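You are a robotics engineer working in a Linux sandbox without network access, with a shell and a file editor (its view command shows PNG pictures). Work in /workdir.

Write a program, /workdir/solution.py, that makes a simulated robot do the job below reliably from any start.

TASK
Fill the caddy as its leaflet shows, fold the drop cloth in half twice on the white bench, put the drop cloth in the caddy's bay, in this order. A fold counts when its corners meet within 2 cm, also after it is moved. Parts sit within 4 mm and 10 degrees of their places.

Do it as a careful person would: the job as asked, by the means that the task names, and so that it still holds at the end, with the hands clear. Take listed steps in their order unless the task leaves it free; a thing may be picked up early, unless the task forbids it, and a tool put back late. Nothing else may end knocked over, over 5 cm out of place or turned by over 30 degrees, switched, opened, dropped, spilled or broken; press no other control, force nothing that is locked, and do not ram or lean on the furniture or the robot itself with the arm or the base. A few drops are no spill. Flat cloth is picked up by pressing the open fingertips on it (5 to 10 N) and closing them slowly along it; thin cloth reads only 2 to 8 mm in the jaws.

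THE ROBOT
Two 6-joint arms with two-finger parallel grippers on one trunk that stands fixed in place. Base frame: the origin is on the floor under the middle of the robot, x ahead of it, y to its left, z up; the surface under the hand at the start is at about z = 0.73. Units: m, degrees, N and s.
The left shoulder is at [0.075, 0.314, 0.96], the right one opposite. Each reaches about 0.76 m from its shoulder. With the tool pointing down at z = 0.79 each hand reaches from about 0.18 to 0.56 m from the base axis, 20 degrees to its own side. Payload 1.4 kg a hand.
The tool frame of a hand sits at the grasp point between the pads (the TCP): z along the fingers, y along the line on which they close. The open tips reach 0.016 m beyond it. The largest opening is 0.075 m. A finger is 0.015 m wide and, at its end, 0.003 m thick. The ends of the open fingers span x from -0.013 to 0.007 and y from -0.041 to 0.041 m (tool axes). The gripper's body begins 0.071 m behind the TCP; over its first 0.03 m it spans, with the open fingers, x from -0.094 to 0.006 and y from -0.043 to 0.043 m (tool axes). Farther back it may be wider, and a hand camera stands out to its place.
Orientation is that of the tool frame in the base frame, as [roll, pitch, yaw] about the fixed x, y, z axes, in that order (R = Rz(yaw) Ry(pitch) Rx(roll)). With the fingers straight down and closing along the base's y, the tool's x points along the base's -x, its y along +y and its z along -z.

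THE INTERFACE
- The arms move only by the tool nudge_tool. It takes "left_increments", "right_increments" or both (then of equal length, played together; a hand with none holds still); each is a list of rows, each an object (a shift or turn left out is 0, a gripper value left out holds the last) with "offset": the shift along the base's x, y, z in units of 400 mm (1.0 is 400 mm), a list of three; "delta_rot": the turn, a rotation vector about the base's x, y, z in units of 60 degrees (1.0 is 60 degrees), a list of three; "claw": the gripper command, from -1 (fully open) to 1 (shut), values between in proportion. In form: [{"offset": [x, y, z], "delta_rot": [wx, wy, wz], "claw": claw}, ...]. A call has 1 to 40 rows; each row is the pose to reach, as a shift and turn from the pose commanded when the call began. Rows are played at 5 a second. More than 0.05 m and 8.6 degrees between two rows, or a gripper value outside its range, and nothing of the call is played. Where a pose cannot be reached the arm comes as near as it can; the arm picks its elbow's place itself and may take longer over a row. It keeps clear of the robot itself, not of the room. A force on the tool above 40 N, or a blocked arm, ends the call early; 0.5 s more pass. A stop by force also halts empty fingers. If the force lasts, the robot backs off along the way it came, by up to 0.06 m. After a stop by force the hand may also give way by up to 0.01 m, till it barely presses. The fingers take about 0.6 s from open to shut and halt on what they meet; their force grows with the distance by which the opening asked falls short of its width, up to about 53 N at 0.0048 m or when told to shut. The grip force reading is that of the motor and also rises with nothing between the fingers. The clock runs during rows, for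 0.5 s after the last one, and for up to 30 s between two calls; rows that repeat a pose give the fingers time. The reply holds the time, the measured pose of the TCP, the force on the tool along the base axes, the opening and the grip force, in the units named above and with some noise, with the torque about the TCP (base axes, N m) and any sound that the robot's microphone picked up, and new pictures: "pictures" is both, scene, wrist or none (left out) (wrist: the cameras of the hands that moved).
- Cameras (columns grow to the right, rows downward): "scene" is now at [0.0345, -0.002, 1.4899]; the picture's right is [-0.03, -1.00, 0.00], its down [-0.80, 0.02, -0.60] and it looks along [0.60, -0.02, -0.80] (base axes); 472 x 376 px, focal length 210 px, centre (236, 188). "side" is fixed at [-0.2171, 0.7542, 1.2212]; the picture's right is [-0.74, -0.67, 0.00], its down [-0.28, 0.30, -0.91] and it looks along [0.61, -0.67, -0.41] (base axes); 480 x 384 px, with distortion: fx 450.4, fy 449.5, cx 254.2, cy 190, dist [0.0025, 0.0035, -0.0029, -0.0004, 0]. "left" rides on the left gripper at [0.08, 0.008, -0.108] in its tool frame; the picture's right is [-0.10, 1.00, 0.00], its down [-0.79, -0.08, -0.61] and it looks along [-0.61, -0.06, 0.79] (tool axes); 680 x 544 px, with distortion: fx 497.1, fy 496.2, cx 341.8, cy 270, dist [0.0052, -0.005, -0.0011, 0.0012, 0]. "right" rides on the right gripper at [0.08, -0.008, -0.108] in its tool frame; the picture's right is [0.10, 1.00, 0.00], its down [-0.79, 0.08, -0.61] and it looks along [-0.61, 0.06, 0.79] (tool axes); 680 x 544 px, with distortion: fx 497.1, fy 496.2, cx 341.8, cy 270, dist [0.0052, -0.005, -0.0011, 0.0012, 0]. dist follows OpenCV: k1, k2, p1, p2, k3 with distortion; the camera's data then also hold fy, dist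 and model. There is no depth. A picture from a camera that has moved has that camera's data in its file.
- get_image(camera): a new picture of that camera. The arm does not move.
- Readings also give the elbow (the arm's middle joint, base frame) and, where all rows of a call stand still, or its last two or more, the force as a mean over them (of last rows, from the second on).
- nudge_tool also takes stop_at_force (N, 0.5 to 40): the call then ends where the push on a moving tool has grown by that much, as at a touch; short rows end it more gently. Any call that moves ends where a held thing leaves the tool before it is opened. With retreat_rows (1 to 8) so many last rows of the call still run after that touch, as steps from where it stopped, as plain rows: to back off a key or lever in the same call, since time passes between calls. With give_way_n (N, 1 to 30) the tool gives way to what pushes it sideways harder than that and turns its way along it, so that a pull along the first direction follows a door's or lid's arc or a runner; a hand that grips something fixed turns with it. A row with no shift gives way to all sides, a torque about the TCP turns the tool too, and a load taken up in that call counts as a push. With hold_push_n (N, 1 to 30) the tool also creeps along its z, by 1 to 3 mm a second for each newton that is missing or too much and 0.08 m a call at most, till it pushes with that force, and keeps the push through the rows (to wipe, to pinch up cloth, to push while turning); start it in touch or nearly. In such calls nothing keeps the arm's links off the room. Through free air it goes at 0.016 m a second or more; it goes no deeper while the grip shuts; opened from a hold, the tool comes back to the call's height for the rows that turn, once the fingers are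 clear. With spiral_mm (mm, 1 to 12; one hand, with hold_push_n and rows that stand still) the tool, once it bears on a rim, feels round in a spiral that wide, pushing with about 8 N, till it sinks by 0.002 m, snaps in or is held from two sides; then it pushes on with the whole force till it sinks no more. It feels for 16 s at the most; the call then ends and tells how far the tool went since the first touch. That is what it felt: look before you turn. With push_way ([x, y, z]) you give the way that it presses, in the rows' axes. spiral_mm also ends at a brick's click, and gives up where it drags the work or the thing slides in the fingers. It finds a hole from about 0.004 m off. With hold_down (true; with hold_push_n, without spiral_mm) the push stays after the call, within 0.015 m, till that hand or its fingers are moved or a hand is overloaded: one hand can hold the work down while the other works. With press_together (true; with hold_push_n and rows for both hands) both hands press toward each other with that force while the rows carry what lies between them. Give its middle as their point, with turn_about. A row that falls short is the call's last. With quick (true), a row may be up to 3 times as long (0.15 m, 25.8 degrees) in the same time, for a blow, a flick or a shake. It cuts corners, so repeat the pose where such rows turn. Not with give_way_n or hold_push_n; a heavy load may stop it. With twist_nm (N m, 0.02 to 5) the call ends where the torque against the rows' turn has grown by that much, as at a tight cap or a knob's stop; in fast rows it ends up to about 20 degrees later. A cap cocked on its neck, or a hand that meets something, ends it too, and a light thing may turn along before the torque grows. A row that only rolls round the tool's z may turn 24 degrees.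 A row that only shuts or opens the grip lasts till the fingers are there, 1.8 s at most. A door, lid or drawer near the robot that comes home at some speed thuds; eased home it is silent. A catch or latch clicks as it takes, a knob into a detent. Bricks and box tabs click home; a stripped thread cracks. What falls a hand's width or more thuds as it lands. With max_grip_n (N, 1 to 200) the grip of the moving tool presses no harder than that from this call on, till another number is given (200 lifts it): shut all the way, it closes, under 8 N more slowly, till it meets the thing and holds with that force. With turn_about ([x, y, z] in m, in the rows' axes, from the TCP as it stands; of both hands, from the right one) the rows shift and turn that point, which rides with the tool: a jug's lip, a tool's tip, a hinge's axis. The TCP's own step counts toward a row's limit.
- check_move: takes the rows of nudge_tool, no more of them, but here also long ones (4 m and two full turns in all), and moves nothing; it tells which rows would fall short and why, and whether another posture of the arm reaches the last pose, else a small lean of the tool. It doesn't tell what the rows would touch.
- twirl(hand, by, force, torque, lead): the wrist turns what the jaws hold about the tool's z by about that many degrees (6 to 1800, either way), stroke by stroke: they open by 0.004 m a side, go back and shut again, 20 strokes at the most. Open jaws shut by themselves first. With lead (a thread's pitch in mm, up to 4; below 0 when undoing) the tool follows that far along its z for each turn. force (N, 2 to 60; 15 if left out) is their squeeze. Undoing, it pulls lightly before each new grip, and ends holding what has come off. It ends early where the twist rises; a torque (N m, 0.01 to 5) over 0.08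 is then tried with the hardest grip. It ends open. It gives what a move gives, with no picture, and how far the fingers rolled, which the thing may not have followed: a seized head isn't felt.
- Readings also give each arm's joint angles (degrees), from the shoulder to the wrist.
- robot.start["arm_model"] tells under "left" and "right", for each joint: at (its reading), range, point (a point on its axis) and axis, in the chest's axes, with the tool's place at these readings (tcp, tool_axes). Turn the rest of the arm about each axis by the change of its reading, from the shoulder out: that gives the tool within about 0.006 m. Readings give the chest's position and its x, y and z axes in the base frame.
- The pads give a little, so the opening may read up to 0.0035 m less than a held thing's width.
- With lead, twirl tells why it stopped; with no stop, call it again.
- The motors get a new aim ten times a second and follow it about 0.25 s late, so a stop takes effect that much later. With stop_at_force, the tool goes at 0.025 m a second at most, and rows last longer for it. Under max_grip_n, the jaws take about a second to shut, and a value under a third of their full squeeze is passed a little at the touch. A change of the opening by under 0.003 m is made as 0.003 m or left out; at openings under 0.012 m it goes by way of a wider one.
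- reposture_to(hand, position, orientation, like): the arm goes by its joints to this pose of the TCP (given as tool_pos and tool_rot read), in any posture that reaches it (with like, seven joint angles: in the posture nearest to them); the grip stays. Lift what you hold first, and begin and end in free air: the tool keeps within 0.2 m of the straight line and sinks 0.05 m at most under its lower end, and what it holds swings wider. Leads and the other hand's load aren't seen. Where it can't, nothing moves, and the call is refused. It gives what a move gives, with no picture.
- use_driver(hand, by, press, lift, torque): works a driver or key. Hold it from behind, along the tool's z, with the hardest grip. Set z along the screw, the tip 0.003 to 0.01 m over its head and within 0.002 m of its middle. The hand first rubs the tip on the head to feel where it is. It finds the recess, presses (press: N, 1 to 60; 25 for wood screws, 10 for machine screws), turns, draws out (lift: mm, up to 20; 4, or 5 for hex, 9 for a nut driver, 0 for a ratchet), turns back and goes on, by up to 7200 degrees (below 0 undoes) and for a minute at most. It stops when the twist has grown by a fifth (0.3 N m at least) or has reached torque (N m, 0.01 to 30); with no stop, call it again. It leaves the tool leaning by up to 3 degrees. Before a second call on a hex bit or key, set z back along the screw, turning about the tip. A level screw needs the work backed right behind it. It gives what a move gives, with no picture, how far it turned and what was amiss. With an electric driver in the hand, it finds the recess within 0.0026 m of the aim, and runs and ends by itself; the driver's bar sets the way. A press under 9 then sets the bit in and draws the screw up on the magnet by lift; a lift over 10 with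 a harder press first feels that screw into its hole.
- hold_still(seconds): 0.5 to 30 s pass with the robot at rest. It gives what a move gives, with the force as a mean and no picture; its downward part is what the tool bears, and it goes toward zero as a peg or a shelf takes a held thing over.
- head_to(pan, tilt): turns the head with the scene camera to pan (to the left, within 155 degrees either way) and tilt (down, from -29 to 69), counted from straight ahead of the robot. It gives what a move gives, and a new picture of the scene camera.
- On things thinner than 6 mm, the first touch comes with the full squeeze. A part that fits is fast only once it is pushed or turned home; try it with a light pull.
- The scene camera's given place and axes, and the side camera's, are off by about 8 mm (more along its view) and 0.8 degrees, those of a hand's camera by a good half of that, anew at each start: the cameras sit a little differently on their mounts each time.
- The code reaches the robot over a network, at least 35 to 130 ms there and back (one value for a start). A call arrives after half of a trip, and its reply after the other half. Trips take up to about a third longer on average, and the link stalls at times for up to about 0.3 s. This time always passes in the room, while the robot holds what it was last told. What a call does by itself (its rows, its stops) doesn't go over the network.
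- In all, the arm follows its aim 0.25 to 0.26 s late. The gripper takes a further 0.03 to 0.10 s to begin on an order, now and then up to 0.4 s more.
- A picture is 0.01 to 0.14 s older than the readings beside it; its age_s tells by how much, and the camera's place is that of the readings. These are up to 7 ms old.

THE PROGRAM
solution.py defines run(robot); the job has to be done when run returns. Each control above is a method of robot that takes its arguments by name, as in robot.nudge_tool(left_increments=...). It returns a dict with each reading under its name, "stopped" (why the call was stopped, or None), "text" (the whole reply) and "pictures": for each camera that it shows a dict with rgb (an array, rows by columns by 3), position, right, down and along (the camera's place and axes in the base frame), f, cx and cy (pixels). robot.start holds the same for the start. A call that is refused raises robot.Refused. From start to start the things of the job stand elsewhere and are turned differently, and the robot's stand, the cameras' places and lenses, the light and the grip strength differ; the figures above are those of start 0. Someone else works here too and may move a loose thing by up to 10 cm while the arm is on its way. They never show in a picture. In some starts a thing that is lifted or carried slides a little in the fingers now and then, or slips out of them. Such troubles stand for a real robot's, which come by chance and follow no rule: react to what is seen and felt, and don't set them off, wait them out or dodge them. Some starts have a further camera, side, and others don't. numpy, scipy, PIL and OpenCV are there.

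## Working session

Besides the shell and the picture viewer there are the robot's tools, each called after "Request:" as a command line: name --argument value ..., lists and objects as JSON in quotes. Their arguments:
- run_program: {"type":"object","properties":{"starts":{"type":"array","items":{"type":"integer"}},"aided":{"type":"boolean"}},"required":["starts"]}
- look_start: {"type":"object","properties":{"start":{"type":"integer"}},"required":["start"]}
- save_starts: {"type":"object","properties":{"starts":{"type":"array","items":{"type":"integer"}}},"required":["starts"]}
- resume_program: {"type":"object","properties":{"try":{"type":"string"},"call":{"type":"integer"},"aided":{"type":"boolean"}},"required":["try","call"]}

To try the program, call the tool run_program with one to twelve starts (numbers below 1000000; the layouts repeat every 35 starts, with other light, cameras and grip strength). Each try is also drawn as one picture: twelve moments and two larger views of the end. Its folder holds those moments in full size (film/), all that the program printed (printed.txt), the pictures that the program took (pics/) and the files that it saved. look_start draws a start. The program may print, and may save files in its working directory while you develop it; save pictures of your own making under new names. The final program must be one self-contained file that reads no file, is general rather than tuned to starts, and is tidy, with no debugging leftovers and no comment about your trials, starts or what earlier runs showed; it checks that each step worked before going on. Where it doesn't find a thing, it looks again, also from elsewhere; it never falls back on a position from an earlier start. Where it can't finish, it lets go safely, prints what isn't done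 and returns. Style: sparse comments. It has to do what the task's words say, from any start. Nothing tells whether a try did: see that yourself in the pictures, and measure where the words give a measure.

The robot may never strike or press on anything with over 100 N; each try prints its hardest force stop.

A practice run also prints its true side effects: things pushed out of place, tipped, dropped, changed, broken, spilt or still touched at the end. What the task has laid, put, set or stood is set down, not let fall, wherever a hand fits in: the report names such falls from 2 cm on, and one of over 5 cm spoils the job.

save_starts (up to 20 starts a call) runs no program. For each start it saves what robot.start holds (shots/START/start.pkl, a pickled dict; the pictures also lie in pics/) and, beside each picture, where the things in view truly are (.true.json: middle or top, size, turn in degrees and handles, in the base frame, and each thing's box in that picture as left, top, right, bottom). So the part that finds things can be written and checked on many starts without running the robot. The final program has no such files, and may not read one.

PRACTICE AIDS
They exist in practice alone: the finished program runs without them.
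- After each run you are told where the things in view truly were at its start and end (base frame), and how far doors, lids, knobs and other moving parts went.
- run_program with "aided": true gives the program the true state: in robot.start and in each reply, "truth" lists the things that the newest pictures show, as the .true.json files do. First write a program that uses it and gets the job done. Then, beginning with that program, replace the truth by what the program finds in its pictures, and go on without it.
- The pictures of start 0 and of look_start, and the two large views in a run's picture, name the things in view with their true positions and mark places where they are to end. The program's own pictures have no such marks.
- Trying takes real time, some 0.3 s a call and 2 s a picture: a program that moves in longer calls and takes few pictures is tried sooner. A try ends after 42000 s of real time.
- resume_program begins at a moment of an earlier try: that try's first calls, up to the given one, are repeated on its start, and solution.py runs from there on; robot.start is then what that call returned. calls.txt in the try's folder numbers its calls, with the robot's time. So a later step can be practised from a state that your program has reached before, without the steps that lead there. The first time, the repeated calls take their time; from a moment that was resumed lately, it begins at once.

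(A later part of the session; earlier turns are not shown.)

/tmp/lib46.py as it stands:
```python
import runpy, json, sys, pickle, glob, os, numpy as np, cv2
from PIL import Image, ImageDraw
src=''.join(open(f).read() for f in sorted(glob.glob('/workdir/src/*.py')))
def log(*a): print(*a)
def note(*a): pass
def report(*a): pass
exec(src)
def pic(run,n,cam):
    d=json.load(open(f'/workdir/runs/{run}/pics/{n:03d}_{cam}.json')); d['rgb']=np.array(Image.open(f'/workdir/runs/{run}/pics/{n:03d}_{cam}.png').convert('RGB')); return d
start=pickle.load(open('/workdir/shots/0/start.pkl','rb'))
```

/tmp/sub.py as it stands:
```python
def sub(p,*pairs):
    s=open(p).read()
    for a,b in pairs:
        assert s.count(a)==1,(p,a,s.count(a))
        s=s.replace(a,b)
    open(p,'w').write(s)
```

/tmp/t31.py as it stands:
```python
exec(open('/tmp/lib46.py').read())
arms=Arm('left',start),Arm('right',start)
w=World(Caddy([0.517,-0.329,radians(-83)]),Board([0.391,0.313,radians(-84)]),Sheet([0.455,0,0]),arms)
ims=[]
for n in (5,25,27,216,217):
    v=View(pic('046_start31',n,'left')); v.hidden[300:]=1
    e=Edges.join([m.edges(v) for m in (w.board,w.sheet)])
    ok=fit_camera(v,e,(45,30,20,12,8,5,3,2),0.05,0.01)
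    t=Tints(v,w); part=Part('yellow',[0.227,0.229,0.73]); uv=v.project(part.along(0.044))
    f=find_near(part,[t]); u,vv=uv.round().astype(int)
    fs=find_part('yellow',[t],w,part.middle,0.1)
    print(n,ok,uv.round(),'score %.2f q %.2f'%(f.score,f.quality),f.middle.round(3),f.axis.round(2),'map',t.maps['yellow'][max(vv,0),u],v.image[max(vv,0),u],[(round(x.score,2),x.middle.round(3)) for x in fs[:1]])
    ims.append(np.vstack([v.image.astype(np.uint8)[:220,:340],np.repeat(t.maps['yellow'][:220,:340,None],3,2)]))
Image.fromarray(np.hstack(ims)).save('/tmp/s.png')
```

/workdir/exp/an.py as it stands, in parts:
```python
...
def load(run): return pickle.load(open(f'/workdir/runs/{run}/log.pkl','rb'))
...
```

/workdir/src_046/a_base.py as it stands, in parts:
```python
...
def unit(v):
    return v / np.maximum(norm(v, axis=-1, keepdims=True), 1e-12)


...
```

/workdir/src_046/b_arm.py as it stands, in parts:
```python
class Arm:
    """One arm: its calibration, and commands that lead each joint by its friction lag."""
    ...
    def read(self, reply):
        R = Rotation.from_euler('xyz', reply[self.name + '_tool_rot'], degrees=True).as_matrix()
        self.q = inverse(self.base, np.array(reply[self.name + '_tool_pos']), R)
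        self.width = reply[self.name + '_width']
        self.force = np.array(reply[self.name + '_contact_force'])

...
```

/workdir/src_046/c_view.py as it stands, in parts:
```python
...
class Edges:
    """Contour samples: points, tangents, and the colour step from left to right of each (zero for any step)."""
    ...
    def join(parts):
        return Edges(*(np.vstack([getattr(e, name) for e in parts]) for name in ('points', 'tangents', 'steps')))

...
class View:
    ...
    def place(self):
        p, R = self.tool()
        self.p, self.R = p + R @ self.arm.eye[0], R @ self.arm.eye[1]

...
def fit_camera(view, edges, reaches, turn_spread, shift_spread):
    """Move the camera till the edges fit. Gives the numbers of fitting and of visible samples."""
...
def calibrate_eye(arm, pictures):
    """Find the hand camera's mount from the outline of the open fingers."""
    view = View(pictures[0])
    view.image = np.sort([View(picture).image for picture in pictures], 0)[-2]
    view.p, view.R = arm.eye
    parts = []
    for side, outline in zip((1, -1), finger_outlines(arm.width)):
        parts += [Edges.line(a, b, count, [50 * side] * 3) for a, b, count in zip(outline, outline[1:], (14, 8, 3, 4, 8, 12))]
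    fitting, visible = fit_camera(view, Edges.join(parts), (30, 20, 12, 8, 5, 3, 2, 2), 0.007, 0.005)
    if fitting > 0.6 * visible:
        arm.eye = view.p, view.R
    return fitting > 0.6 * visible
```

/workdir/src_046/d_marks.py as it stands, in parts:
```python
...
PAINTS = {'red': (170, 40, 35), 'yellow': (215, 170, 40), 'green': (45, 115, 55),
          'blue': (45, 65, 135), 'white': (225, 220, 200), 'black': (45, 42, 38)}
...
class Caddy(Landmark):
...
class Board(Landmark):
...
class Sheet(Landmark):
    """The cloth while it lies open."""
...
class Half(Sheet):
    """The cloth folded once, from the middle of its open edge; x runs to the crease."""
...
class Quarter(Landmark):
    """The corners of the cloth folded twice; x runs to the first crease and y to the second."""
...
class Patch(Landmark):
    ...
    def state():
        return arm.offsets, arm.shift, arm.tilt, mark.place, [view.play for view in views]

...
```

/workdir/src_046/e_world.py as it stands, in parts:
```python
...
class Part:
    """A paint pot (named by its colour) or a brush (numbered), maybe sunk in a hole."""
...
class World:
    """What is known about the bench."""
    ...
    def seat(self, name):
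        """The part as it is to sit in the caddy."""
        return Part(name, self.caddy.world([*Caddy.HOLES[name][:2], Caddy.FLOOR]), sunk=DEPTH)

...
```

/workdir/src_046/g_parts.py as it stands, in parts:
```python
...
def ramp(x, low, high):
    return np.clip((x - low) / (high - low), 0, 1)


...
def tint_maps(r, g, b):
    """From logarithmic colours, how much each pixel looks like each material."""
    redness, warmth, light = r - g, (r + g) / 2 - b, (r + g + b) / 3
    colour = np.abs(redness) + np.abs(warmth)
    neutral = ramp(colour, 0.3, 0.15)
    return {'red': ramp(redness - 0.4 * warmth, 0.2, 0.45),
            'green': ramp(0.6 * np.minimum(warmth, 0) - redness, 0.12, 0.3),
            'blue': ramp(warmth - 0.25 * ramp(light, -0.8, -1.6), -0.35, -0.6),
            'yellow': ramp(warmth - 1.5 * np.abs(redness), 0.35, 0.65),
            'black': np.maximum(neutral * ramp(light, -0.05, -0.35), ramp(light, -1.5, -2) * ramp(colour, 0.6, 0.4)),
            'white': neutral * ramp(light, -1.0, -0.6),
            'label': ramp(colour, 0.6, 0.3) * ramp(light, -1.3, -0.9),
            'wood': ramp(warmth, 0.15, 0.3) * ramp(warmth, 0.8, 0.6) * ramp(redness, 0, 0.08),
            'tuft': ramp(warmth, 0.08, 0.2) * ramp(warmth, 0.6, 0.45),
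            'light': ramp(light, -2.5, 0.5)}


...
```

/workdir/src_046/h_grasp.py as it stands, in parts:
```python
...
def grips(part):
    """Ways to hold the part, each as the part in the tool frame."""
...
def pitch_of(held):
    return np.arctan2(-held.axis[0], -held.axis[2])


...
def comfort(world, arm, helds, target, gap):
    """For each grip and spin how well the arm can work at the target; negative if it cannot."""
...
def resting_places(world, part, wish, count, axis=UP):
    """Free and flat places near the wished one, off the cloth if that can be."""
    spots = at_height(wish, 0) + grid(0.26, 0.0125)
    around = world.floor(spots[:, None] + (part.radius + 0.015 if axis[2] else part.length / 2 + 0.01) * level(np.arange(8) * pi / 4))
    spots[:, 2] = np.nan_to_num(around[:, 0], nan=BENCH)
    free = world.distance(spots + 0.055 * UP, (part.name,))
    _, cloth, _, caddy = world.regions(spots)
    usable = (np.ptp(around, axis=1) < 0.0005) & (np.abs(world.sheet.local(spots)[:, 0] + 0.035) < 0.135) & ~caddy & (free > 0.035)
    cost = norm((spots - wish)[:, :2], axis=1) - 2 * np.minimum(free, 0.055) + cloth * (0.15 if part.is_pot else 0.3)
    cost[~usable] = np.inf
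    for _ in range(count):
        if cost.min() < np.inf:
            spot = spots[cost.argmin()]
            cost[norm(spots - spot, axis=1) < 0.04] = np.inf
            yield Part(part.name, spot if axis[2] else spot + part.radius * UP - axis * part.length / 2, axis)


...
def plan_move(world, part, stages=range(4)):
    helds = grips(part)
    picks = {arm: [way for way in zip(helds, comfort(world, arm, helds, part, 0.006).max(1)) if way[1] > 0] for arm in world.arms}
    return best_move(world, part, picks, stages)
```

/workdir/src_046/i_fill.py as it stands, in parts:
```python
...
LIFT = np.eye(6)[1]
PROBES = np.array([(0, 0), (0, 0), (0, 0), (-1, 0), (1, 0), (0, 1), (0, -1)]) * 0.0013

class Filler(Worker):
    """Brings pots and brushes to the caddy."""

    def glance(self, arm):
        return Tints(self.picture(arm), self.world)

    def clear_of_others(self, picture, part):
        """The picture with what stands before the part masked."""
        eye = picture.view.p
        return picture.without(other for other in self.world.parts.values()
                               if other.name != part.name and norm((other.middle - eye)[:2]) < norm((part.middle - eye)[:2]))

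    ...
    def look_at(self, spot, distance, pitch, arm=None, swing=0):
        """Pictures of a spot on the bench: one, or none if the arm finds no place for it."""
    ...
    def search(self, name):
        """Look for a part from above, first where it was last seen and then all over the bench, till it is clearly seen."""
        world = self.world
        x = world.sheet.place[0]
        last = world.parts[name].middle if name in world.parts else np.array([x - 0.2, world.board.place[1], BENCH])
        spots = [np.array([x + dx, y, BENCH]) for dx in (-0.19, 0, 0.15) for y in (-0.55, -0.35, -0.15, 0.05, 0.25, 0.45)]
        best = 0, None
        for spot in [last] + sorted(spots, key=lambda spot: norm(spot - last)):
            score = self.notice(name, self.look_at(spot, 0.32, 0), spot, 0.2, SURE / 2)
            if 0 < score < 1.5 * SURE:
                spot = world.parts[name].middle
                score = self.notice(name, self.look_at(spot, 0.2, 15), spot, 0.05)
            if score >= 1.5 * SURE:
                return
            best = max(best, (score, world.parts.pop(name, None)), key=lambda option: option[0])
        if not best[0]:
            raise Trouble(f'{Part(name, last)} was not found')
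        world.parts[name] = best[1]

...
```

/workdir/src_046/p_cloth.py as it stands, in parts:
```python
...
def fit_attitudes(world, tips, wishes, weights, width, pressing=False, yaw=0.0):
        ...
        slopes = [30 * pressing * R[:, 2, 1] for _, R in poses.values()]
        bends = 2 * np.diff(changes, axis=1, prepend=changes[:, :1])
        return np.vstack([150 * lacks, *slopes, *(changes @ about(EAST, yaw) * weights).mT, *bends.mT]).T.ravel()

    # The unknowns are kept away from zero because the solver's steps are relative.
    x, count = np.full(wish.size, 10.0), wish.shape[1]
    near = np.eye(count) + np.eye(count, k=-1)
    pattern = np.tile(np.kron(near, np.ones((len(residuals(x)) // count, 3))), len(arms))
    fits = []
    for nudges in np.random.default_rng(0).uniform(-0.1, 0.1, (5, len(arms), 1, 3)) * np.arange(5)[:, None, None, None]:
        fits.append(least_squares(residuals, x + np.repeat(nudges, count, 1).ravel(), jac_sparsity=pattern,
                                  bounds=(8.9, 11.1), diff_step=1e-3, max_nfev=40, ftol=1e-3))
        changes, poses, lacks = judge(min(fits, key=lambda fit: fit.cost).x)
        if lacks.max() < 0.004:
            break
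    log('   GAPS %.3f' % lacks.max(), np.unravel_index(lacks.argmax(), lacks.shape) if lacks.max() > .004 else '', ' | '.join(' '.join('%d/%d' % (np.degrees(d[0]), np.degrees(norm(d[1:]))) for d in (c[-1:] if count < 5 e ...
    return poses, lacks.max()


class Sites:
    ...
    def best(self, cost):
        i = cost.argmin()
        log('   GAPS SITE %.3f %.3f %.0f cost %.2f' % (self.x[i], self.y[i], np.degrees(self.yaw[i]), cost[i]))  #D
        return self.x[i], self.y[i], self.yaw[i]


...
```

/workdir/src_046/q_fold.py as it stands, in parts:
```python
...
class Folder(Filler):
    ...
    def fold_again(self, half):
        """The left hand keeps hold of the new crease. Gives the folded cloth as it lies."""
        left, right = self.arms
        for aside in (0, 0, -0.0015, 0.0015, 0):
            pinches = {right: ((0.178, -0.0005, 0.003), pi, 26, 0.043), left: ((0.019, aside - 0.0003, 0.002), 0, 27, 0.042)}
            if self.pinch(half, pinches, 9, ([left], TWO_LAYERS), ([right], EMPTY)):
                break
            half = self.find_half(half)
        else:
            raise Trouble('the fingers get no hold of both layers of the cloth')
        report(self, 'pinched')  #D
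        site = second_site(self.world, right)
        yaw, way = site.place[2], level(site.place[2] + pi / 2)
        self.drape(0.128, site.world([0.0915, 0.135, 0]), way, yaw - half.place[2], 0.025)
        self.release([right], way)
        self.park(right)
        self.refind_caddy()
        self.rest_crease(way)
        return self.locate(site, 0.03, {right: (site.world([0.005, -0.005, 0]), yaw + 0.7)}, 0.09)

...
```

View /tmp/s.png

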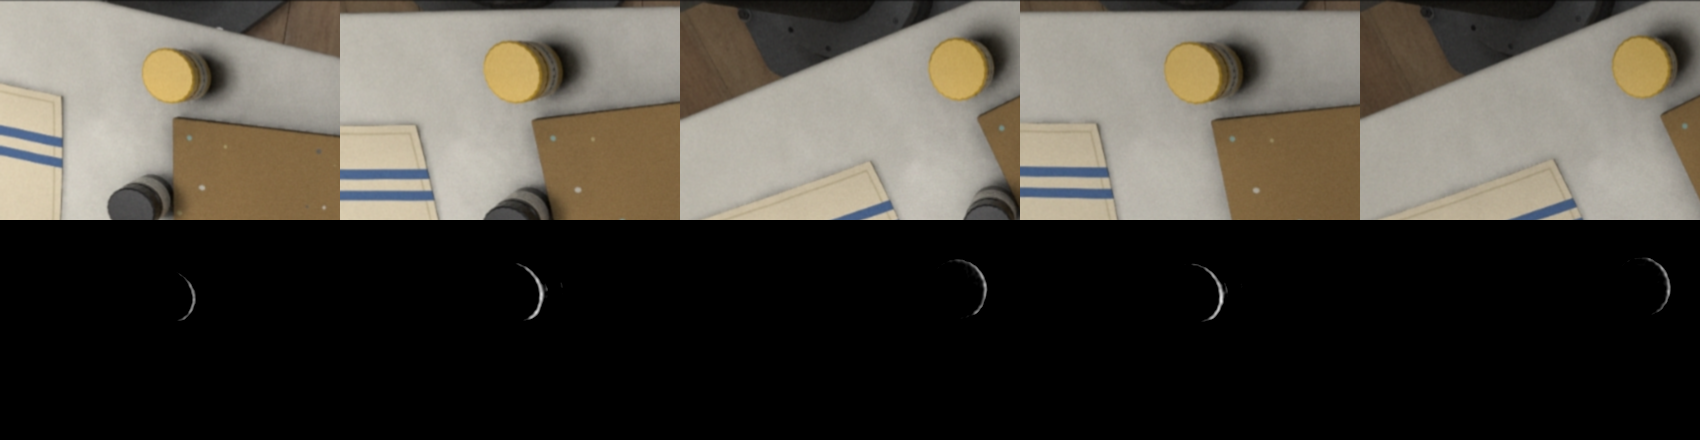

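View /tmp/s2.png

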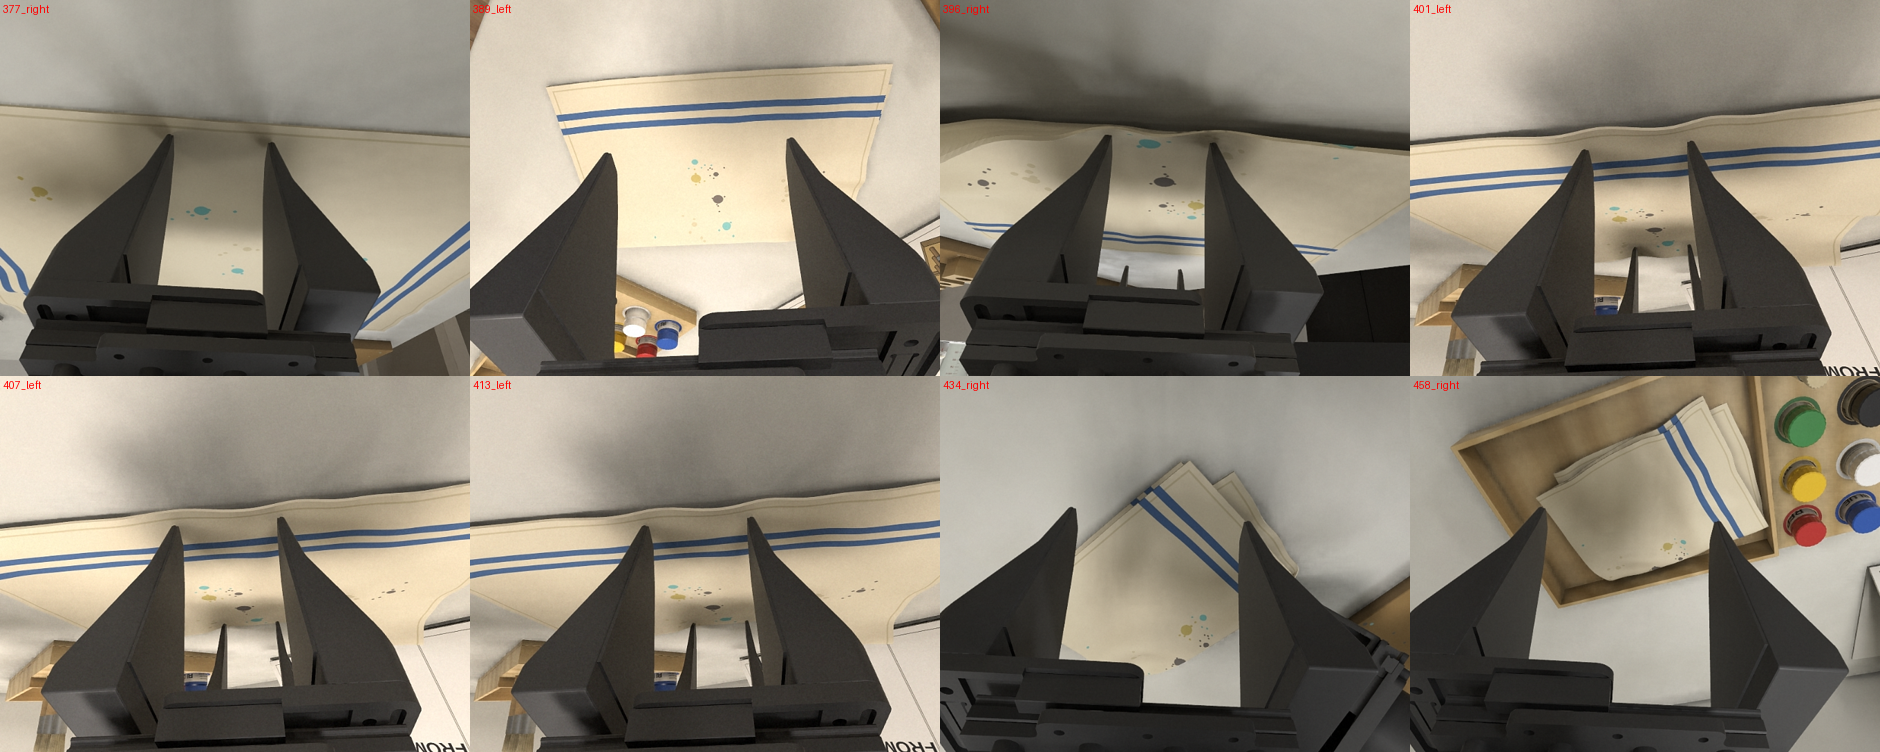

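View /tmp/s3.png

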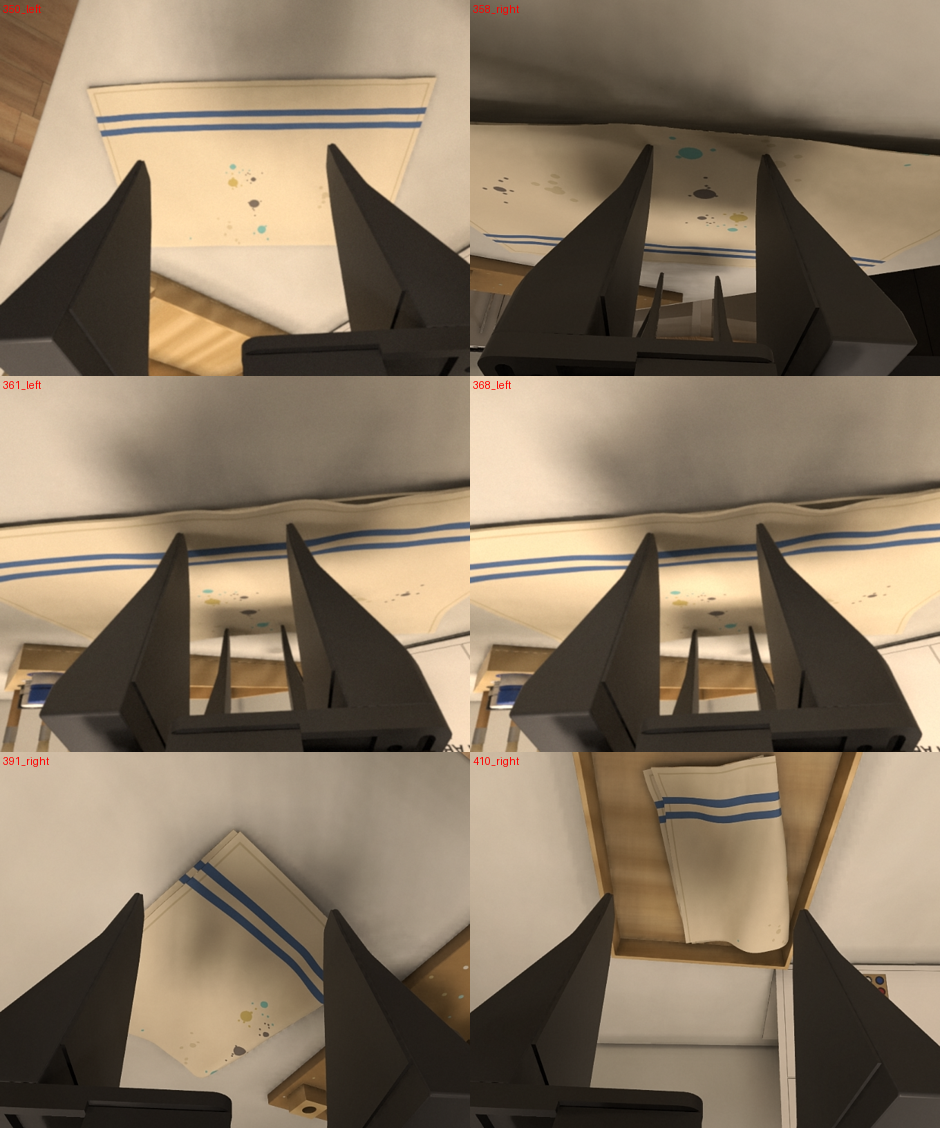

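```bash
cd /workdir && cat > /tmp/q.py <<'E'
import re,glob,numpy as np,json
np.set_printoptions(linewidth=200,suppress=True,precision=1)
rows=[]
for f in sorted(glob.glob('runs/04[0-5]_*/log.txt')):
    t=open(f).read()
    if ' pinched ' not in t: continue
    pre,post=t.split(' pinched ',1)
    halves=re.findall(r'located Half.*xo,e (\[.*?\])',pre)
    led=re.findall(r' led w (\[.*?\])',pre)
    q=re.findall(r'located Quarter.*share \S+ (\[\[.*\]\]) (\d+)',post)
    st=re.findall(r'STATE 8 (\[.*?\])',post)
    if not q or not st: continue
    c=np.array(json.loads(q[0][0])); d=(c[0]+c[3]-c[1]-c[2])/2
    b=np.array(json.loads(q[1][0])) if len(q)>1 else None
    db=(b[0]+b[3]-b[1]-b[2])/2 if b is not None else None
    print(f[5:-8],'tries',len(halves),halves[0],led[-1] if led else '',st[0],'bench',q[0][1],d,'c0-c3',c[0]-c[3],'c1-c2',c[1]-c[2],*(('BAY',q[1][1],db,b[0]-b[3]) if b is not None else ()))
    if len(halves)==1 and int(q[0][1])<32: rows.append([*d,*json.loads(st[0]),*json.loads(halves[0])])
r=np.array(rows); print(len(r),r.mean(0),r.std(0)); print(np.corrcoef(r.T)[:2].round(2).tolist())
E
python /tmp/q.py | sed 's/_start/_/; s/  */ /g'
```

```text
040_12 tries 1 [9.0,-0.4] [4.4,2.4] [158, 2, 2, 31, 6, -39, -4, -3] bench 17 [9.3 4.3] c0-c3 [-8.3 9.8] c1-c2 [-7. 1.8] BAY 56 [ 2.8 54.6] [-12. 0.7]
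040_14 tries 1 [5.6,0.9] [3.1,2.6] [157, 11, -3, 31, 5, -35, -1, -3] bench 18 [2. 8.6] c0-c3 [-7.9 14.8] c1-c2 [-1.6 -2.3] BAY 10 [ 1.5 -0.1] [-4.4 8.3]
040_16 tries 2 [6.3,-6.6] [2.7,2.0] [157, 5, 5, 35, 1, -33, -3, -3] bench 185 [-11.1 83.8] c0-c3 [-130. -60.1] c1-c2 [-162. 88.2]
040_6 tries 1 [5.8,0.1] [3.6,3.2] [159, 2, 3, 26, 1, -30, 14, -16] bench 14 [5.1 8.5] c0-c3 [-7.1 7.6] c1-c2 [-5.1 -0.2] BAY 11 [ 4.9 -0.9] [-3.6 2.6]
040_7 tries 1 [4.6,0.6] [2.9,2.2] [165, -2, 1, 26, 0, -27, 4, -6] bench 162 [-13.5 105.8] c0-c3 [-58.8 -8. ] c1-c2 [-88.6 69.3]
040_8 tries 1 [5.5,-0.9] [4.1,4.6] [160, 5, 4, 28, 2, -36, 3, -5] bench 11 [4.7 2.7] c0-c3 [-5. 7.4] c1-c2 [-4.5 3.5] BAY 9 [ 4. -1.5] [-1. 0.]
040_9 tries 1 [2.3,0.9] [3.8,1.9] [154, 0, 17, 28, 6, -29, 14, -15] bench 19 [-0.7 12.2] c0-c3 [-4.3 9.3] c1-c2 [-2.8 3.4] BAY 11 [-0.9 1.1] [0.2 3. ]
041_1 tries 4 [5.3,-2.0] [5.1,2.2] [158, 3, 12, 32, 5, -31, 0, -4] bench 49 [-5.1 37.1] c0-c3 [-10. 15.9] c1-c2 [-5.7 5.4]
041_10 tries 2 [2.5,-0.4] [4.2,2.7] [154, 2, 1, 30, 1, -26, 7, -6] bench 24 [-3.7 10.4] c0-c3 [-10.2 19. ] c1-c2 [-5.6 1.6] BAY 12 [-0.8 -1.9] [-5.8 7.9]
041_12 tries 2 [5.0,0.2] [4.0,3.2] [161, 1, 6, 32, 3, -36, -3, -3] bench 17 [2.5 5.2] c0-c3 [-5.3 15.6] c1-c2 [-6.4 5.5] BAY 9 [1. 0.1] [-4.4 7.8]
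041_13 tries 3 [4.6,-0.1] [4.0,2.7] [160, 2, 1, 30, 1, -24, 1, -8] bench 14 [5.6 4.1] c0-c3 [-4.4 13.6] c1-c2 [-3.5 4.6] BAY 10 [3.7 0.5] [0. 7.3]
041_15 tries 4 [4.0,1.5] [4.2,3.0] [149, 4, 6, 28, 2, -28, 13, -13] bench 15 [2.2 9.6] c0-c3 [-6.7 7.9] c1-c2 [-3.1 0.4] BAY 10 [0.7 2.4] [-6.4 7.5]
041_16 tries 2 [8.6,-0.1] [3.6,2.1] [154, 5, 4, 38, 5, -35, -2, -4] bench 21 [-4.3 6.8] c0-c3 [-10.5 11.6] c1-c2 [-8.3 5.6] BAY 34 [-10.7 11.4] [-20.5 20.7]
041_18 tries 2 [8.2,0.7] [4.5,3.6] [153, 7, 1, 40, 0, -23, 0, -2] bench 21 [ 0.4 11.1] c0-c3 [-8.4 3.8] c1-c2 [-15.2 9.1]
041_19 tries 3 [4.4,1.6] [3.5,1.9] [158, 4, 0, 29, 1, -24, 5, -5] bench 14 [4.6 5.5] c0-c3 [-5.7 11.9] c1-c2 [-5.3 3.6] BAY 10 [ 3.7 -1.6] [-0.4 3.9]
041_2 tries 3 [3.7,1.1] [3.4,2.0] [161, 0, 6, 27, 1, -30, 15, -16] bench 14 [1. 5.4] c0-c3 [-3.6 12.5] c1-c2 [-1.8 2.6] BAY 12 [ 4.2 -3. ] [-1.5 4. ]
041_3 tries 2 [4.6,-0.2] [3.9,2.1] [157, 3, 4, 33, 2, -31, 13, -15] bench 20 [ 9.2 -0.5] c0-c3 [-2.9 8.6] c1-c2 [-8.7 16.1] BAY 18 [ 5.1 -4.9] [-3.5 7.3]
041_7 tries 3 [2.4,0.5] [3.8,1.9] [156, 1, 8, 31, 0, -26, 8, -7] bench 25 [-8. 11.9] c0-c3 [-5.1 17.3] c1-c2 [-3.7 2.2] BAY 9 [-4. -0.5] [0. 6.]
041_9 tries 3 [2.8,0.5] [3.2,2.9] [144, -1, 14, 30, 9, -31, 14, -16] bench 13 [7.6 5. ] c0-c3 [-2.4 9.7] c1-c2 [-3.9 3.2] BAY 12 [4.7 0.2] [-5. 7.8]
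043_20 tries 1 [7.8,0.5] [4.2,3.4] [158, 0, 1, 28, -1, -23, 4, -5] bench 12 [3.5 6.5] c0-c3 [-7.1 7.5] c1-c2 [-7.3 0.2] BAY 9 [ 3.1 -0.8] [-4.6 -2.1]
043_21 tries 1 [3.2,-0.3] [3.4,4.3] [160, 11, 3, 29, 0, -25, 6, -8] bench 16 [10. 5.] c0-c3 [-5.2 11. ] c1-c2 [-4.1 7.1] BAY 19 [14. -0.6] [-1.9 4. ]
043_22 tries 1 [5.7,1.9] [4.0,2.7] [157, 1, 17, 20, 9, -34, 15, -20] bench 16 [5.1 6.1] c0-c3 [-9.6 13. ] c1-c2 [-3.9 3.1] BAY 22 [14.7 -5.2] [-10.1 4.8]
043_23 tries 1 [5.7,1.2] [3.4,3.1] [153, 7, 1, 36, 1, -23, -3, -8] bench 22 [ 0.6 11.6] c0-c3 [-11.1 14.3] c1-c2 [-5.2 3.6] BAY 12 [ 6.9 -1.4] [-4.9 6.1]
043_24 tries 3 [4.3,2.5] [3.1,3.4] [153, 3, 0, 29, 3, -25, 5, -5] bench 28 [16.4 0.8] c0-c3 [-10.6 4.1] c1-c2 [-11.1 12.3] BAY 18 [9.6 2.4] [-8.7 5. ]
043_25 tries 1 [4.7,0.1] [3.7,2.2] [157, 6, 21, 21, 6, -28, 16, -16] bench 12 [-3.9 3.8] c0-c3 [0.3 8.2] c1-c2 [-2.6 2.6] BAY 8 [-1.6 0.8] [0.3 5.1]
043_26 tries 1 [3.9,0.3] [3.2,4.6] [159, 1, 1, 29, 0, -24, 3, -5] bench 18 [-1. 13.9] c0-c3 [-3.5 4.1] c1-c2 [-4.2 2.9] BAY 11 [-2.8 7.6] [-3.1 0.5]
043_27 tries 1 [2.9,0.4] [3.2,2.7] [157, 5, 4, 33, 3, -35, -2, -2] bench 14 [2.5 7.9] c0-c3 [-7. 6.1] c1-c2 [-3.5 3.6] BAY 10 [ 4.8 -1.5] [-2.7 1.2]
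043_28 tries 1 [2.7,-0.1] [3.1,3.1] [155, 2, 16, 26, 3, -30, 15, -16] bench 15 [2.5 8.2] c0-c3 [-5.9 9. ] c1-c2 [-2.6 2.5] BAY 9 [1. 0.5] [-6.9 4.2]
043_29 tries 1 [2.9,-0.5] [4.0,3.3] [158, 3, 8, 32, 7, -34, -1, -2] bench 11 [4.2 3. ] c0-c3 [-5.1 8.4] c1-c2 [-5.8 5.3] BAY 16 [ 8.4 -2.5] [6.5 4.8]
043_30 tries 2 [2.1,0.8] [4.1,3.3] [163, -1, -1, 28, 1, -25, 4, -5] bench 36 [10.7 17.5] c0-c3 [-6.1 29.4] c1-c2 [ 1.2 -6.9] BAY 45 [16.9 0.8] [-7. 44.6]
14 [ 3.1 7.3 157.3 4. 6.8 28.4 3.4 -30.4 5.6 -8.9 4.8 0.3] [3.7 3.4 2. 3.5 7.4 4.2 3. 5.1 7.3 6.1 1.9 0.7]
[[1.0, -0.47, 0.5, 0.13, -0.37, 0.13, -0.07, -0.35, -0.26, 0.22, 0.33, -0.32], [-0.47, 1.0, -0.49, -0.19, -0.15, 0.25, -0.31, 0.49, 0.04, -0.12, -0.24, 0.53]]
```

```bash
cd /workdir && cat > /tmp/e2.py <<'E'
exec(open('/tmp/sub.py').read())
sub('src/c_view.py',
("""    view.p, view.R = arm.eye
    parts = []
""","""    parts = []
"""),
("""    fitting, visible = fit_camera(view, Edges.join(parts), (30, 20, 12, 8, 5, 3, 2, 2), 0.007, 0.005)
    if fitting > 0.6 * visible:
        arm.eye = view.p, view.R
    return fitting > 0.6 * visible
""","""    fits = []
    for wider in ((), (45, 45, 30), (70, 60, 45, 30)):
        view.p, view.R = arm.eye
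        fitting, visible = fit_camera(view, Edges.join(parts), (*wider, 30, 20, 12, 8, 5, 3, 2, 2), 0.007, 0.005)
        fits.append((fitting / max(visible, 1), view.p, view.R))
    share, *eye = max(fits, key=lambda fit: fit[0])
    if share > 0.6:
        arm.eye = tuple(eye)
    return share > 0.6
"""))
sub('src/g_parts.py',
("'yellow': ramp(warmth - 1.5 * np.abs(redness), 0.35, 0.65),","'yellow': ramp(warmth - 1.5 * np.abs(redness) + 0.25 * ramp(light, -0.35, -0.1), 0.35, 0.65),"))
sub('src/h_grasp.py',
("""    cost = norm((spots - wish)[:, :2], axis=1) - 2 * np.minimum(free, 0.055) + cloth * (0.15 if part.is_pot else 0.3)
    cost[~usable] = np.inf
""","""    cost = norm((spots - wish)[:, :2], axis=1) - 2 * np.minimum(free, 0.055) + cloth * (0.15 if part.is_pot else 0.3)
    # A brush does not stay upright on the cloth.
    cost[~usable | cloth & (axis[2] > 0 and not part.is_pot)] = np.inf
"""))
E
python /tmp/e2.py; export OMP_NUM_THREADS=1; python /tmp/t31.py > /tmp/t31.txt &
ls states | head -3; cat dev/mkstates.py | head -30; cat dev/y9.py; sed -n 1,60p dev/dry3.py; grep -n "def save_state" -A25 dev/rec.py; wait; cat /tmp/t31.txt
```

```text
s0.pkl
s1.pkl
s10.pkl
exec(open('/workdir/dev/lib.py').read())
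for s in (0,1,2,3,4,5,6,7,9,12,13,16):
    arms,world,V=pickle.load(open(f'/tmp/sv{s}.pkl','rb'));d=pickle.load(open(f'runs/005_start{s}/state.pkl','rb'))
    for a,x in zip(arms,d['arms']):x.update(offsets=a.offsets,shift=a.shift,eye=a.eye)
    d['marks']=[m.place for m in (world.caddy,world.board,world.sheet)]
    p,R=gauge(world,s);d['parts']={k:(x.foot,x.axis) for k,x in world.parts.items()};T={t['name']:t for t in truth(s)}
    for n,t in T.items():
        if 'pot' in n:
            ax=UP if t['tilt']<45 else level(radians(t['yaw']));x=Part(n.split()[0],t['centre']-ax*.022,ax).moved(p,R);d['parts'][x.name]=(x.foot,x.axis)
    pickle.dump(d,open(f'states/s{s}.pkl','wb'))
def run(robot):
    w = fresh_state(Filler, robot); t0 = time.time()
    for i in range(3): w.world.parts[i] = w.world.brush_at_home(i)
    if os.environ.get('BR'):
        for c in PAINTS: w.world.parts[c] = w.world.seat(c); w.world.done.add(c)
    w.refind_caddy = lambda *a: None
    try: w.fill()
    except Exception: log(traceback.format_exc())
    log('real %.0f sim %.0f' % (time.time() - t0, w.reply['time']))
# dry run of a fill driver with an ideal robot and blind vision: dry3.py driver start...
exec(open('/workdir/dev/lib.py').read());exec(open('/workdir/dev/fake.py').read());exec(open('/workdir/dev/rec.py').read());exec(open(f'/workdir/dev/{sys.argv[1]}.py').read())
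Arm.learn=lambda *a:None
def log(*a):
    if os.environ.get('V') or str(a[0])[:4] in ('MOVE','TRY','Trac','real','NOPL','TROU'):print(*a)
def note(*a):pass
Fake.floor=lambda *a:0
def pic(self,arm):
    p,R=arm.pose();return type('V',(),dict(p=p+R@arm.eye[0],arm=arm))
V0=type('V',(),{});Worker.picture=pic
def find_seat(h,v,W):return W.seat(h.name)
def find_held(held,p,t):return copy(held),1
def notice(s,n,*a):
    p=s.world.parts[n]
    if not p.sunk: p.foot[2]+=np.nan_to_num(s.world.floor(p.middle),nan=.73)+(p.length/2 if p.upright else p.radius)-p.middle[2]
    return True
Filler.notice=notice
def recheck(self,part,pics):
    part=copy(part);part.score=.3;return part
Filler.recheck=recheck;Filler.clear_of_others=lambda s,p,q:p
Filler.glance=lambda self,arm:type('T',(),{'view':self.picture(arm)})
adv=Filler.advance;cur=[0]
def advance(self,n):
    cur[0]=n
    for a in self.arms:a.lag[:]=[0,1e-5]
    return adv(self,n)
Filler.advance=advance;g=Fake.nudge_tool
def nudge(self,**k):
    r=g(self,**k)
    for h in ('left','right'):
        if r[h+'_width']<.004:r[h+'_width']=.028 if cur[0] in PAINTS else .013
    return r
Fake.nudge_tool=nudge
for START in map(int,sys.argv[2:]):
    print('--',START);run(Fake(START))
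5 (np.int64(39), np.int64(60)) [168.  73.] score 0.23 q 0.58 [0.229 0.227 0.751] [0.02 0.03 1.  ] map 142 [211.26472  179.69061  109.978645] [(np.float64(0.22), array([0.229, 0.228, 0.752]))]
25 (np.int64(29), np.int64(63)) [171.  71.] score 0.23 q 0.60 [0.227 0.228 0.752] [0.02 0.04 1.  ] map 156 [204.44733 173.74799 104.97302] [(np.float64(0.23), array([0.227, 0.228, 0.752]))]
27 (np.int64(48), np.int64(99)) [276.  70.] score 0.26 q 0.44 [0.227 0.228 0.752] [0.   0.01 1.  ] map 189 [194.0728   163.08865   91.816216] [(np.float64(0.26), array([0.227, 0.228, 0.752]))]
216 (np.int64(34), np.int64(66)) [172.  72.] score 0.23 q 0.59 [0.227 0.228 0.752] [0.02 0.04 1.  ] map 154 [186.63762 158.01085  94.19361] [(np.float64(0.23), array([0.227, 0.228, 0.752]))]
217 (np.int64(58), np.int64(99)) [282.  70.] score 0.27 q 0.52 [0.227 0.228 0.752] [-0.01  0.01  1.  ] map 181 [181.93587 153.89508  87.54405] [(np.float64(0.26), array([0.227, 0.228, 0.751]))]
```

View /tmp/s.png

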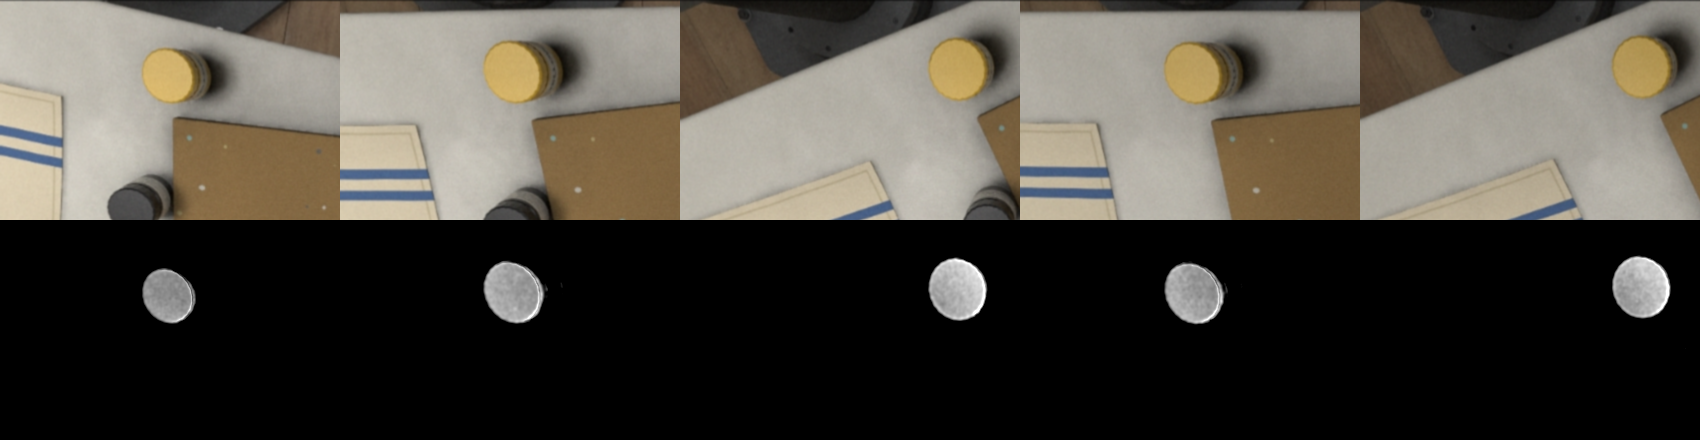

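```bash
cd /workdir && export OMP_NUM_THREADS=1 && cat > /tmp/t21.py <<'E'
exec(open('/tmp/lib46.py').read())
arms=Arm('left',start),Arm('right',start)
d=pickle.load(open('runs/043_start21/state.pkl','rb')); m=d['marks']; print(m)
def mk():
    w=World(Caddy(m[0]),Board(m[1]),Sheet(m[2]),arms)
    w.parts['red']=Part('red',[0.669,0.3481,0.745],[1,0,0]); w.parts['green']=Part('green',[0.673,0.311,0.745],unit(np.array([1,.03,0])))
    w.leeway=0.004
    return w
print([mk().parts[i].foot for i in range(3)])
for name,other in (('red','green'),('green','red')):
  for drop in ((),(other,),(0,1,2),(other,0,1,2),(0,),(1,),(2,),(0,1),(other,0),(other,1),(other,2),(other,0,1)):
    w=mk(); [w.parts.pop(k) for k in drop]; part=w.parts[name]; helds=grips(part)
    c=comfort(w,arms[0],helds,part,0.006).max(1)
    mv=plan_move(w,part) if c.max()>0 and len(drop) in (1,3) else None
    print(name,drop,(c>0).sum(),c.max().round(3),mv and (round(mv.worth,3),np.degrees(pitch_of(mv.held)).round(),mv.target.foot.round(3),mv.target.axis.round(1)),flush=True)
E
cat > /tmp/t33.py <<'E'
exec(open('/tmp/lib46.py').read())
arms=Arm('left',start),Arm('right',start)
L={s:pickle.load(open(f'states/s{s}.pkl','rb'))['marks'] for s in range(31)}
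L[31]=[0.517,-0.329,radians(-83)],[0.391,0.313,radians(-84)],[0.455,0,0]
L[32]=[0.467,-0.411,radians(-179)],[0.367,0.289,radians(-93)],[0.445,0.03,0]
L[33]=[0.491,-0.246,radians(-94)],[0.523,0.312,radians(-90)],[0.499,0.05,0.01]
L[34]=[0.451,-0.393,radians(166)],[0.372,0.313,radians(-88)],[0.445,0.03,0]
for s,m in L.items():
    w=World(Caddy(m[0]),Board(m[1]),Sheet(m[2]),arms)
    w.done=set(PAINTS); w.parts.update({n:w.seat(n) for n in PAINTS})
    part=w.parts[0]; out=[]
    for i in range(4):
        mv=plan_move(w,part); out.append(mv and '%s%d/%.0f(%.2f,%.2f)%s'%(mv.arm.name[0],np.degrees(pitch_of(mv.held)).round(),1000*mv.worth,*mv.target.foot[:2],'' if mv.target.upright else 'LYING'))
        if not mv or mv.target.sunk: break
        part=w.parts[0]=mv.target
    print(s,*out,flush=True)
E
(timeout 100 python /tmp/t21.py > /tmp/t21.txt 2>&1 & timeout 100 python /tmp/t33.py > /tmp/t33.txt 2>&1; wait); sed 's/np.float64//g; s/array//g' /tmp/t21.txt; cat /tmp/t33.txt
```

```text
[([ 0.47502945, -0.30858555,  2.88617348]), ([ 0.50876687,  0.33644038, -1.54589791]), ([0.464483  , 0.0627971 , 0.12257573])]
[([0.61243974, 0.39103832, 0.742     ]), ([0.61373432, 0.33905444, 0.742     ]), ([0.61502891, 0.28707056, 0.742     ])]
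red () 0 -1.0 None
red ('green',) 0 -1.0 None
red (0, 1, 2) 0 -1.0 None
red ('green', 0, 1, 2) 0 -1.0 None
red (0,) 0 -1.0 None
red (1,) 0 -1.0 None
red (2,) 0 -1.0 None
red (0, 1) 0 -1.0 None
red ('green', 0) 0 -1.0 None
red ('green', 1) 0 -1.0 None
red ('green', 2) 0 -1.0 None
red ('green', 0, 1) 0 -1.0 None
green () 0 -1.0 None
green ('red',) 0 -1.0 None
green (0, 1, 2) 0 -1.0 None
green ('red', 0, 1, 2) 0 -1.0 None
green (0,) 0 -1.0 None
green (1,) 0 -1.0 None
green (2,) 0 -1.0 None
green (0, 1) 0 -1.0 None
green ('red', 0) 0 -1.0 None
green ('red', 1) 0 -1.0 None
green ('red', 2) 0 -1.0 None
green ('red', 0, 1) 0 -1.0 None
0 l30/28(0.33,-0.09) r25/34(0.41,-0.22)
1 l40/24(0.33,-0.19) r25/33(0.31,-0.50)
2 l30/27(0.33,-0.14) r25/33(0.47,-0.46)
3 l25/23(0.37,0.19) r35/29(0.58,-0.25)
4 l30/26(0.29,-0.15) r25/33(0.28,-0.31)
5 l30/28(0.33,-0.05) r25/34(0.46,-0.24)
6 l25/25(0.33,0.15) r25/31(0.43,-0.37)
7 l25/28(0.33,-0.11) r25/34(0.32,-0.38)
8 l30/27(0.33,-0.14) r25/34(0.33,-0.36)
9 l25/20(0.33,0.20) r35/26(0.39,-0.39)
10 l25/19(0.33,0.23) r35/25(0.32,-0.35)
11 l30/27(0.33,-0.14) r25/33(0.37,-0.43)
12 l35/26(0.33,-0.15) r25/34(0.37,-0.41)
13 l25/28(0.33,-0.04) r25/34(0.37,-0.19)
14 l30/23(0.37,0.16) r25/29(0.41,-0.43)
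15 l30/27(0.33,-0.14) r25/34(0.51,-0.47)
16 l40/24(0.33,-0.19) r35/34(0.61,-0.32)
17 l30/28(0.33,-0.09) r25/34(0.37,-0.27)
18 l30/27(0.33,-0.14) r25/34(0.47,-0.31)
19 l35/26(0.33,-0.15) r25/34(0.47,-0.30)
20 l35/26(0.33,-0.15) r25/35(0.42,-0.22)
21 l35/27(0.33,-0.12) r25/34(0.42,-0.20)
22 l30/24(0.34,0.16) r25/30(0.40,-0.55)
23 l25/28(0.29,-0.09) r25/34(0.37,-0.18)
24 l30/27(0.33,0.14) r30/33(0.53,-0.31)
25 l30/28(0.34,-0.10) r25/34(0.49,-0.29)
26 l30/27(0.33,-0.14) r25/35(0.34,-0.37)
27 l35/25(0.33,-0.18) r25/34(0.31,-0.33)
28 l25/22(0.33,0.19) r25/28(0.38,-0.33)
29 l40/26(0.42,-0.15) r35/34(0.58,-0.27)
30 l25/27(0.33,-0.05) r35/33(0.60,-0.16)
31 l35/25(0.33,-0.18) r25/34(0.43,-0.42)
32 l35/26(0.33,-0.15) r25/34(0.38,-0.32)
33 l40/19(0.33,0.23) r35/25(0.39,-0.32)
34 l35/26(0.33,-0.15) r25/34(0.39,-0.28)
```

```bash
cd /workdir && ls -l --time-style=full-iso runs/046_start*/film.png | awk '{print $7, $9}' | cut -c1-8,19- | tr '\n' ' '; cat > /tmp/e3.py <<'E'
exec(open('/tmp/sub.py').read())
sub('src/g_parts.py',("0.25 * ramp(light, -0.35, -0.1), 0.35","0.28 * ramp(light, -0.35, -0.1), 0.35"))
sub('src/i_fill.py',
("""PROBES =""","""SLANTS = (0, 0), (25, 30), (-15, -30)
PROBES ="""),
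('''    """Brings pots and brushes to the caddy."""
''','''    """Brings pots and brushes to the caddy."""
    vain_searches = 0
'''),
("""        best = 0, None
        for spot in [last]""","""        best, (pitch, swing) = (0, None), SLANTS[self.vain_searches % len(SLANTS)]
        for spot in [last]"""),
("self.look_at(spot, 0.32, 0), spot","self.look_at(spot, 0.32, pitch, swing=swing), spot"),
("""        if not best[0]:
            raise""","""        self.vain_searches += 1
        if not best[0]:
            raise"""))
sub('src/q_fold.py',("way, yaw - half.place[2], 0.025)","way, yaw - half.place[2], 0.025, radians(18))"))
E
python /tmp/e3.py; cat dev/dc.sh; time (HIDE="GAPS 0.00[0-5]\|SITE\|set \|carried\|sidle\|located\|STATE 12\|led\|follow\|caddy" A="12 6" B="8 9" dev/dc.sh x21 | cut -c1-150)
```

```text
00:00:00 runs/046_start31/film.png 00:00:00 runs/046_start32/film.png 00:00:00 runs/046_start33/film.png 00:00:00 runs/046_start34/film.png 00:00:00 runs/046_start35/film.png 00:00:00 runs/046_start39/film.png 00:00:00 runs/046_start43/film.png 00:00:00 runs/046_start47/film.png 00:00:00 runs/046_start49/film.png 00:00:00 runs/046_start51/film.png 00:00:00 runs/046_start54/film.png #!/bin/bash
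# dc.sh driver : dry run of a cloth driver on ten starts
cd /workdir; export OMP_NUM_THREADS=1
timeout 550 python dev/dryc.py $1 ${A:-1 2 3 7 10 19} > /tmp/a.txt 2>&1 & timeout 550 python dev/dryc.py $1 ${B:-5 8 12 13 15 16} > /tmp/b.txt 2>&1; wait
cat /tmp/a.txt /tmp/b.txt | grep -v "${HIDE:-GAPS 0.00[0-3]}" | grep -v '^ *File\|^ *[~^]\|^Trace\|^$' | grep -v 'GAPS sidle 0.0[2-9]\|GAPS sidle 0.[1-9]' | sed 's/np.int64//g' | tr -s ' ' | tr '\n' ';' | sed 's/--/\n--/g; s/GAPS //g'

-- 12; STATE 8 [251, 11, 8, 9, -3, 2, 15, 21]; STATE 8 [150, 17, 14, 35, 13, -37, -4, 5]; cost 0.49;real 10 sim 182;
-- 6; STATE 8 [252, 8, 10, 8, -7, 2, 16, 15]; STATE 8 [155, 18, 2, 33, 10, -28, -1, 0]; 0.006 ((8), (11)) 3/16 25/25 14/21 9/39; cost 0.72;real 11 sim
-- 8; STATE 8 [249, -4, 22, 0, -1, 3, 17, 18]; STATE 8 [148, 18, -3, 33, 12, -39, 4, -3]; cost 0.60;real 9 sim 180;
-- 9; STATE 8 [250, 11, 9, 9, -3, 3, 14, 22]; STATE 8 [151, 17, -5, 34, 5, -29, 6, -6]; cost 0.49;real 9 sim 181;
real	0m21.401s
user	0m36.741s
sys	0m1.511s
```

```bash
cd /workdir && sed -i 's/way, yaw - half.place\[2\], 0.025, radians(18))/way, yaw - half.place[2], 0.025)/' src/q_fold.py && HIDE="GAPS 0.00[0-5]\|SITE\|set \|carried\|sidle\|located\|STATE 12\|led\|follow\|caddy" A="12 6" B="8 9" dev/dc.sh x21 | cut -c1-150
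```

```text
-- 12; STATE 8 [251, 11, 8, 9, -3, 2, 15, 21]; STATE 8 [152, 13, 0, 37, 9, -41, -5, -4]; cost 0.45;real 8 sim 181;
-- 6; STATE 8 [252, 8, 10, 8, -7, 2, 16, 15]; STATE 8 [151, 12, -11, 30, 6, -31, 9, -9]; 0.006 ((8), (11)) 9/20 27/25 17/22 9/40; cost 0.63;real 10 si
-- 8; STATE 8 [249, -4, 22, 0, -1, 3, 17, 18]; STATE 8 [149, 13, 8, 39, 12, -38, -1, -4];NEAR 0.008 ['<module>', 'run', 'fold_again', 'release']; cost
-- 9; STATE 8 [250, 11, 9, 9, -3, 3, 14, 22]; STATE 8 [151, -4, -7, 30, 3, -30, 11, -12]; cost 0.51;real 7 sim 181;
```

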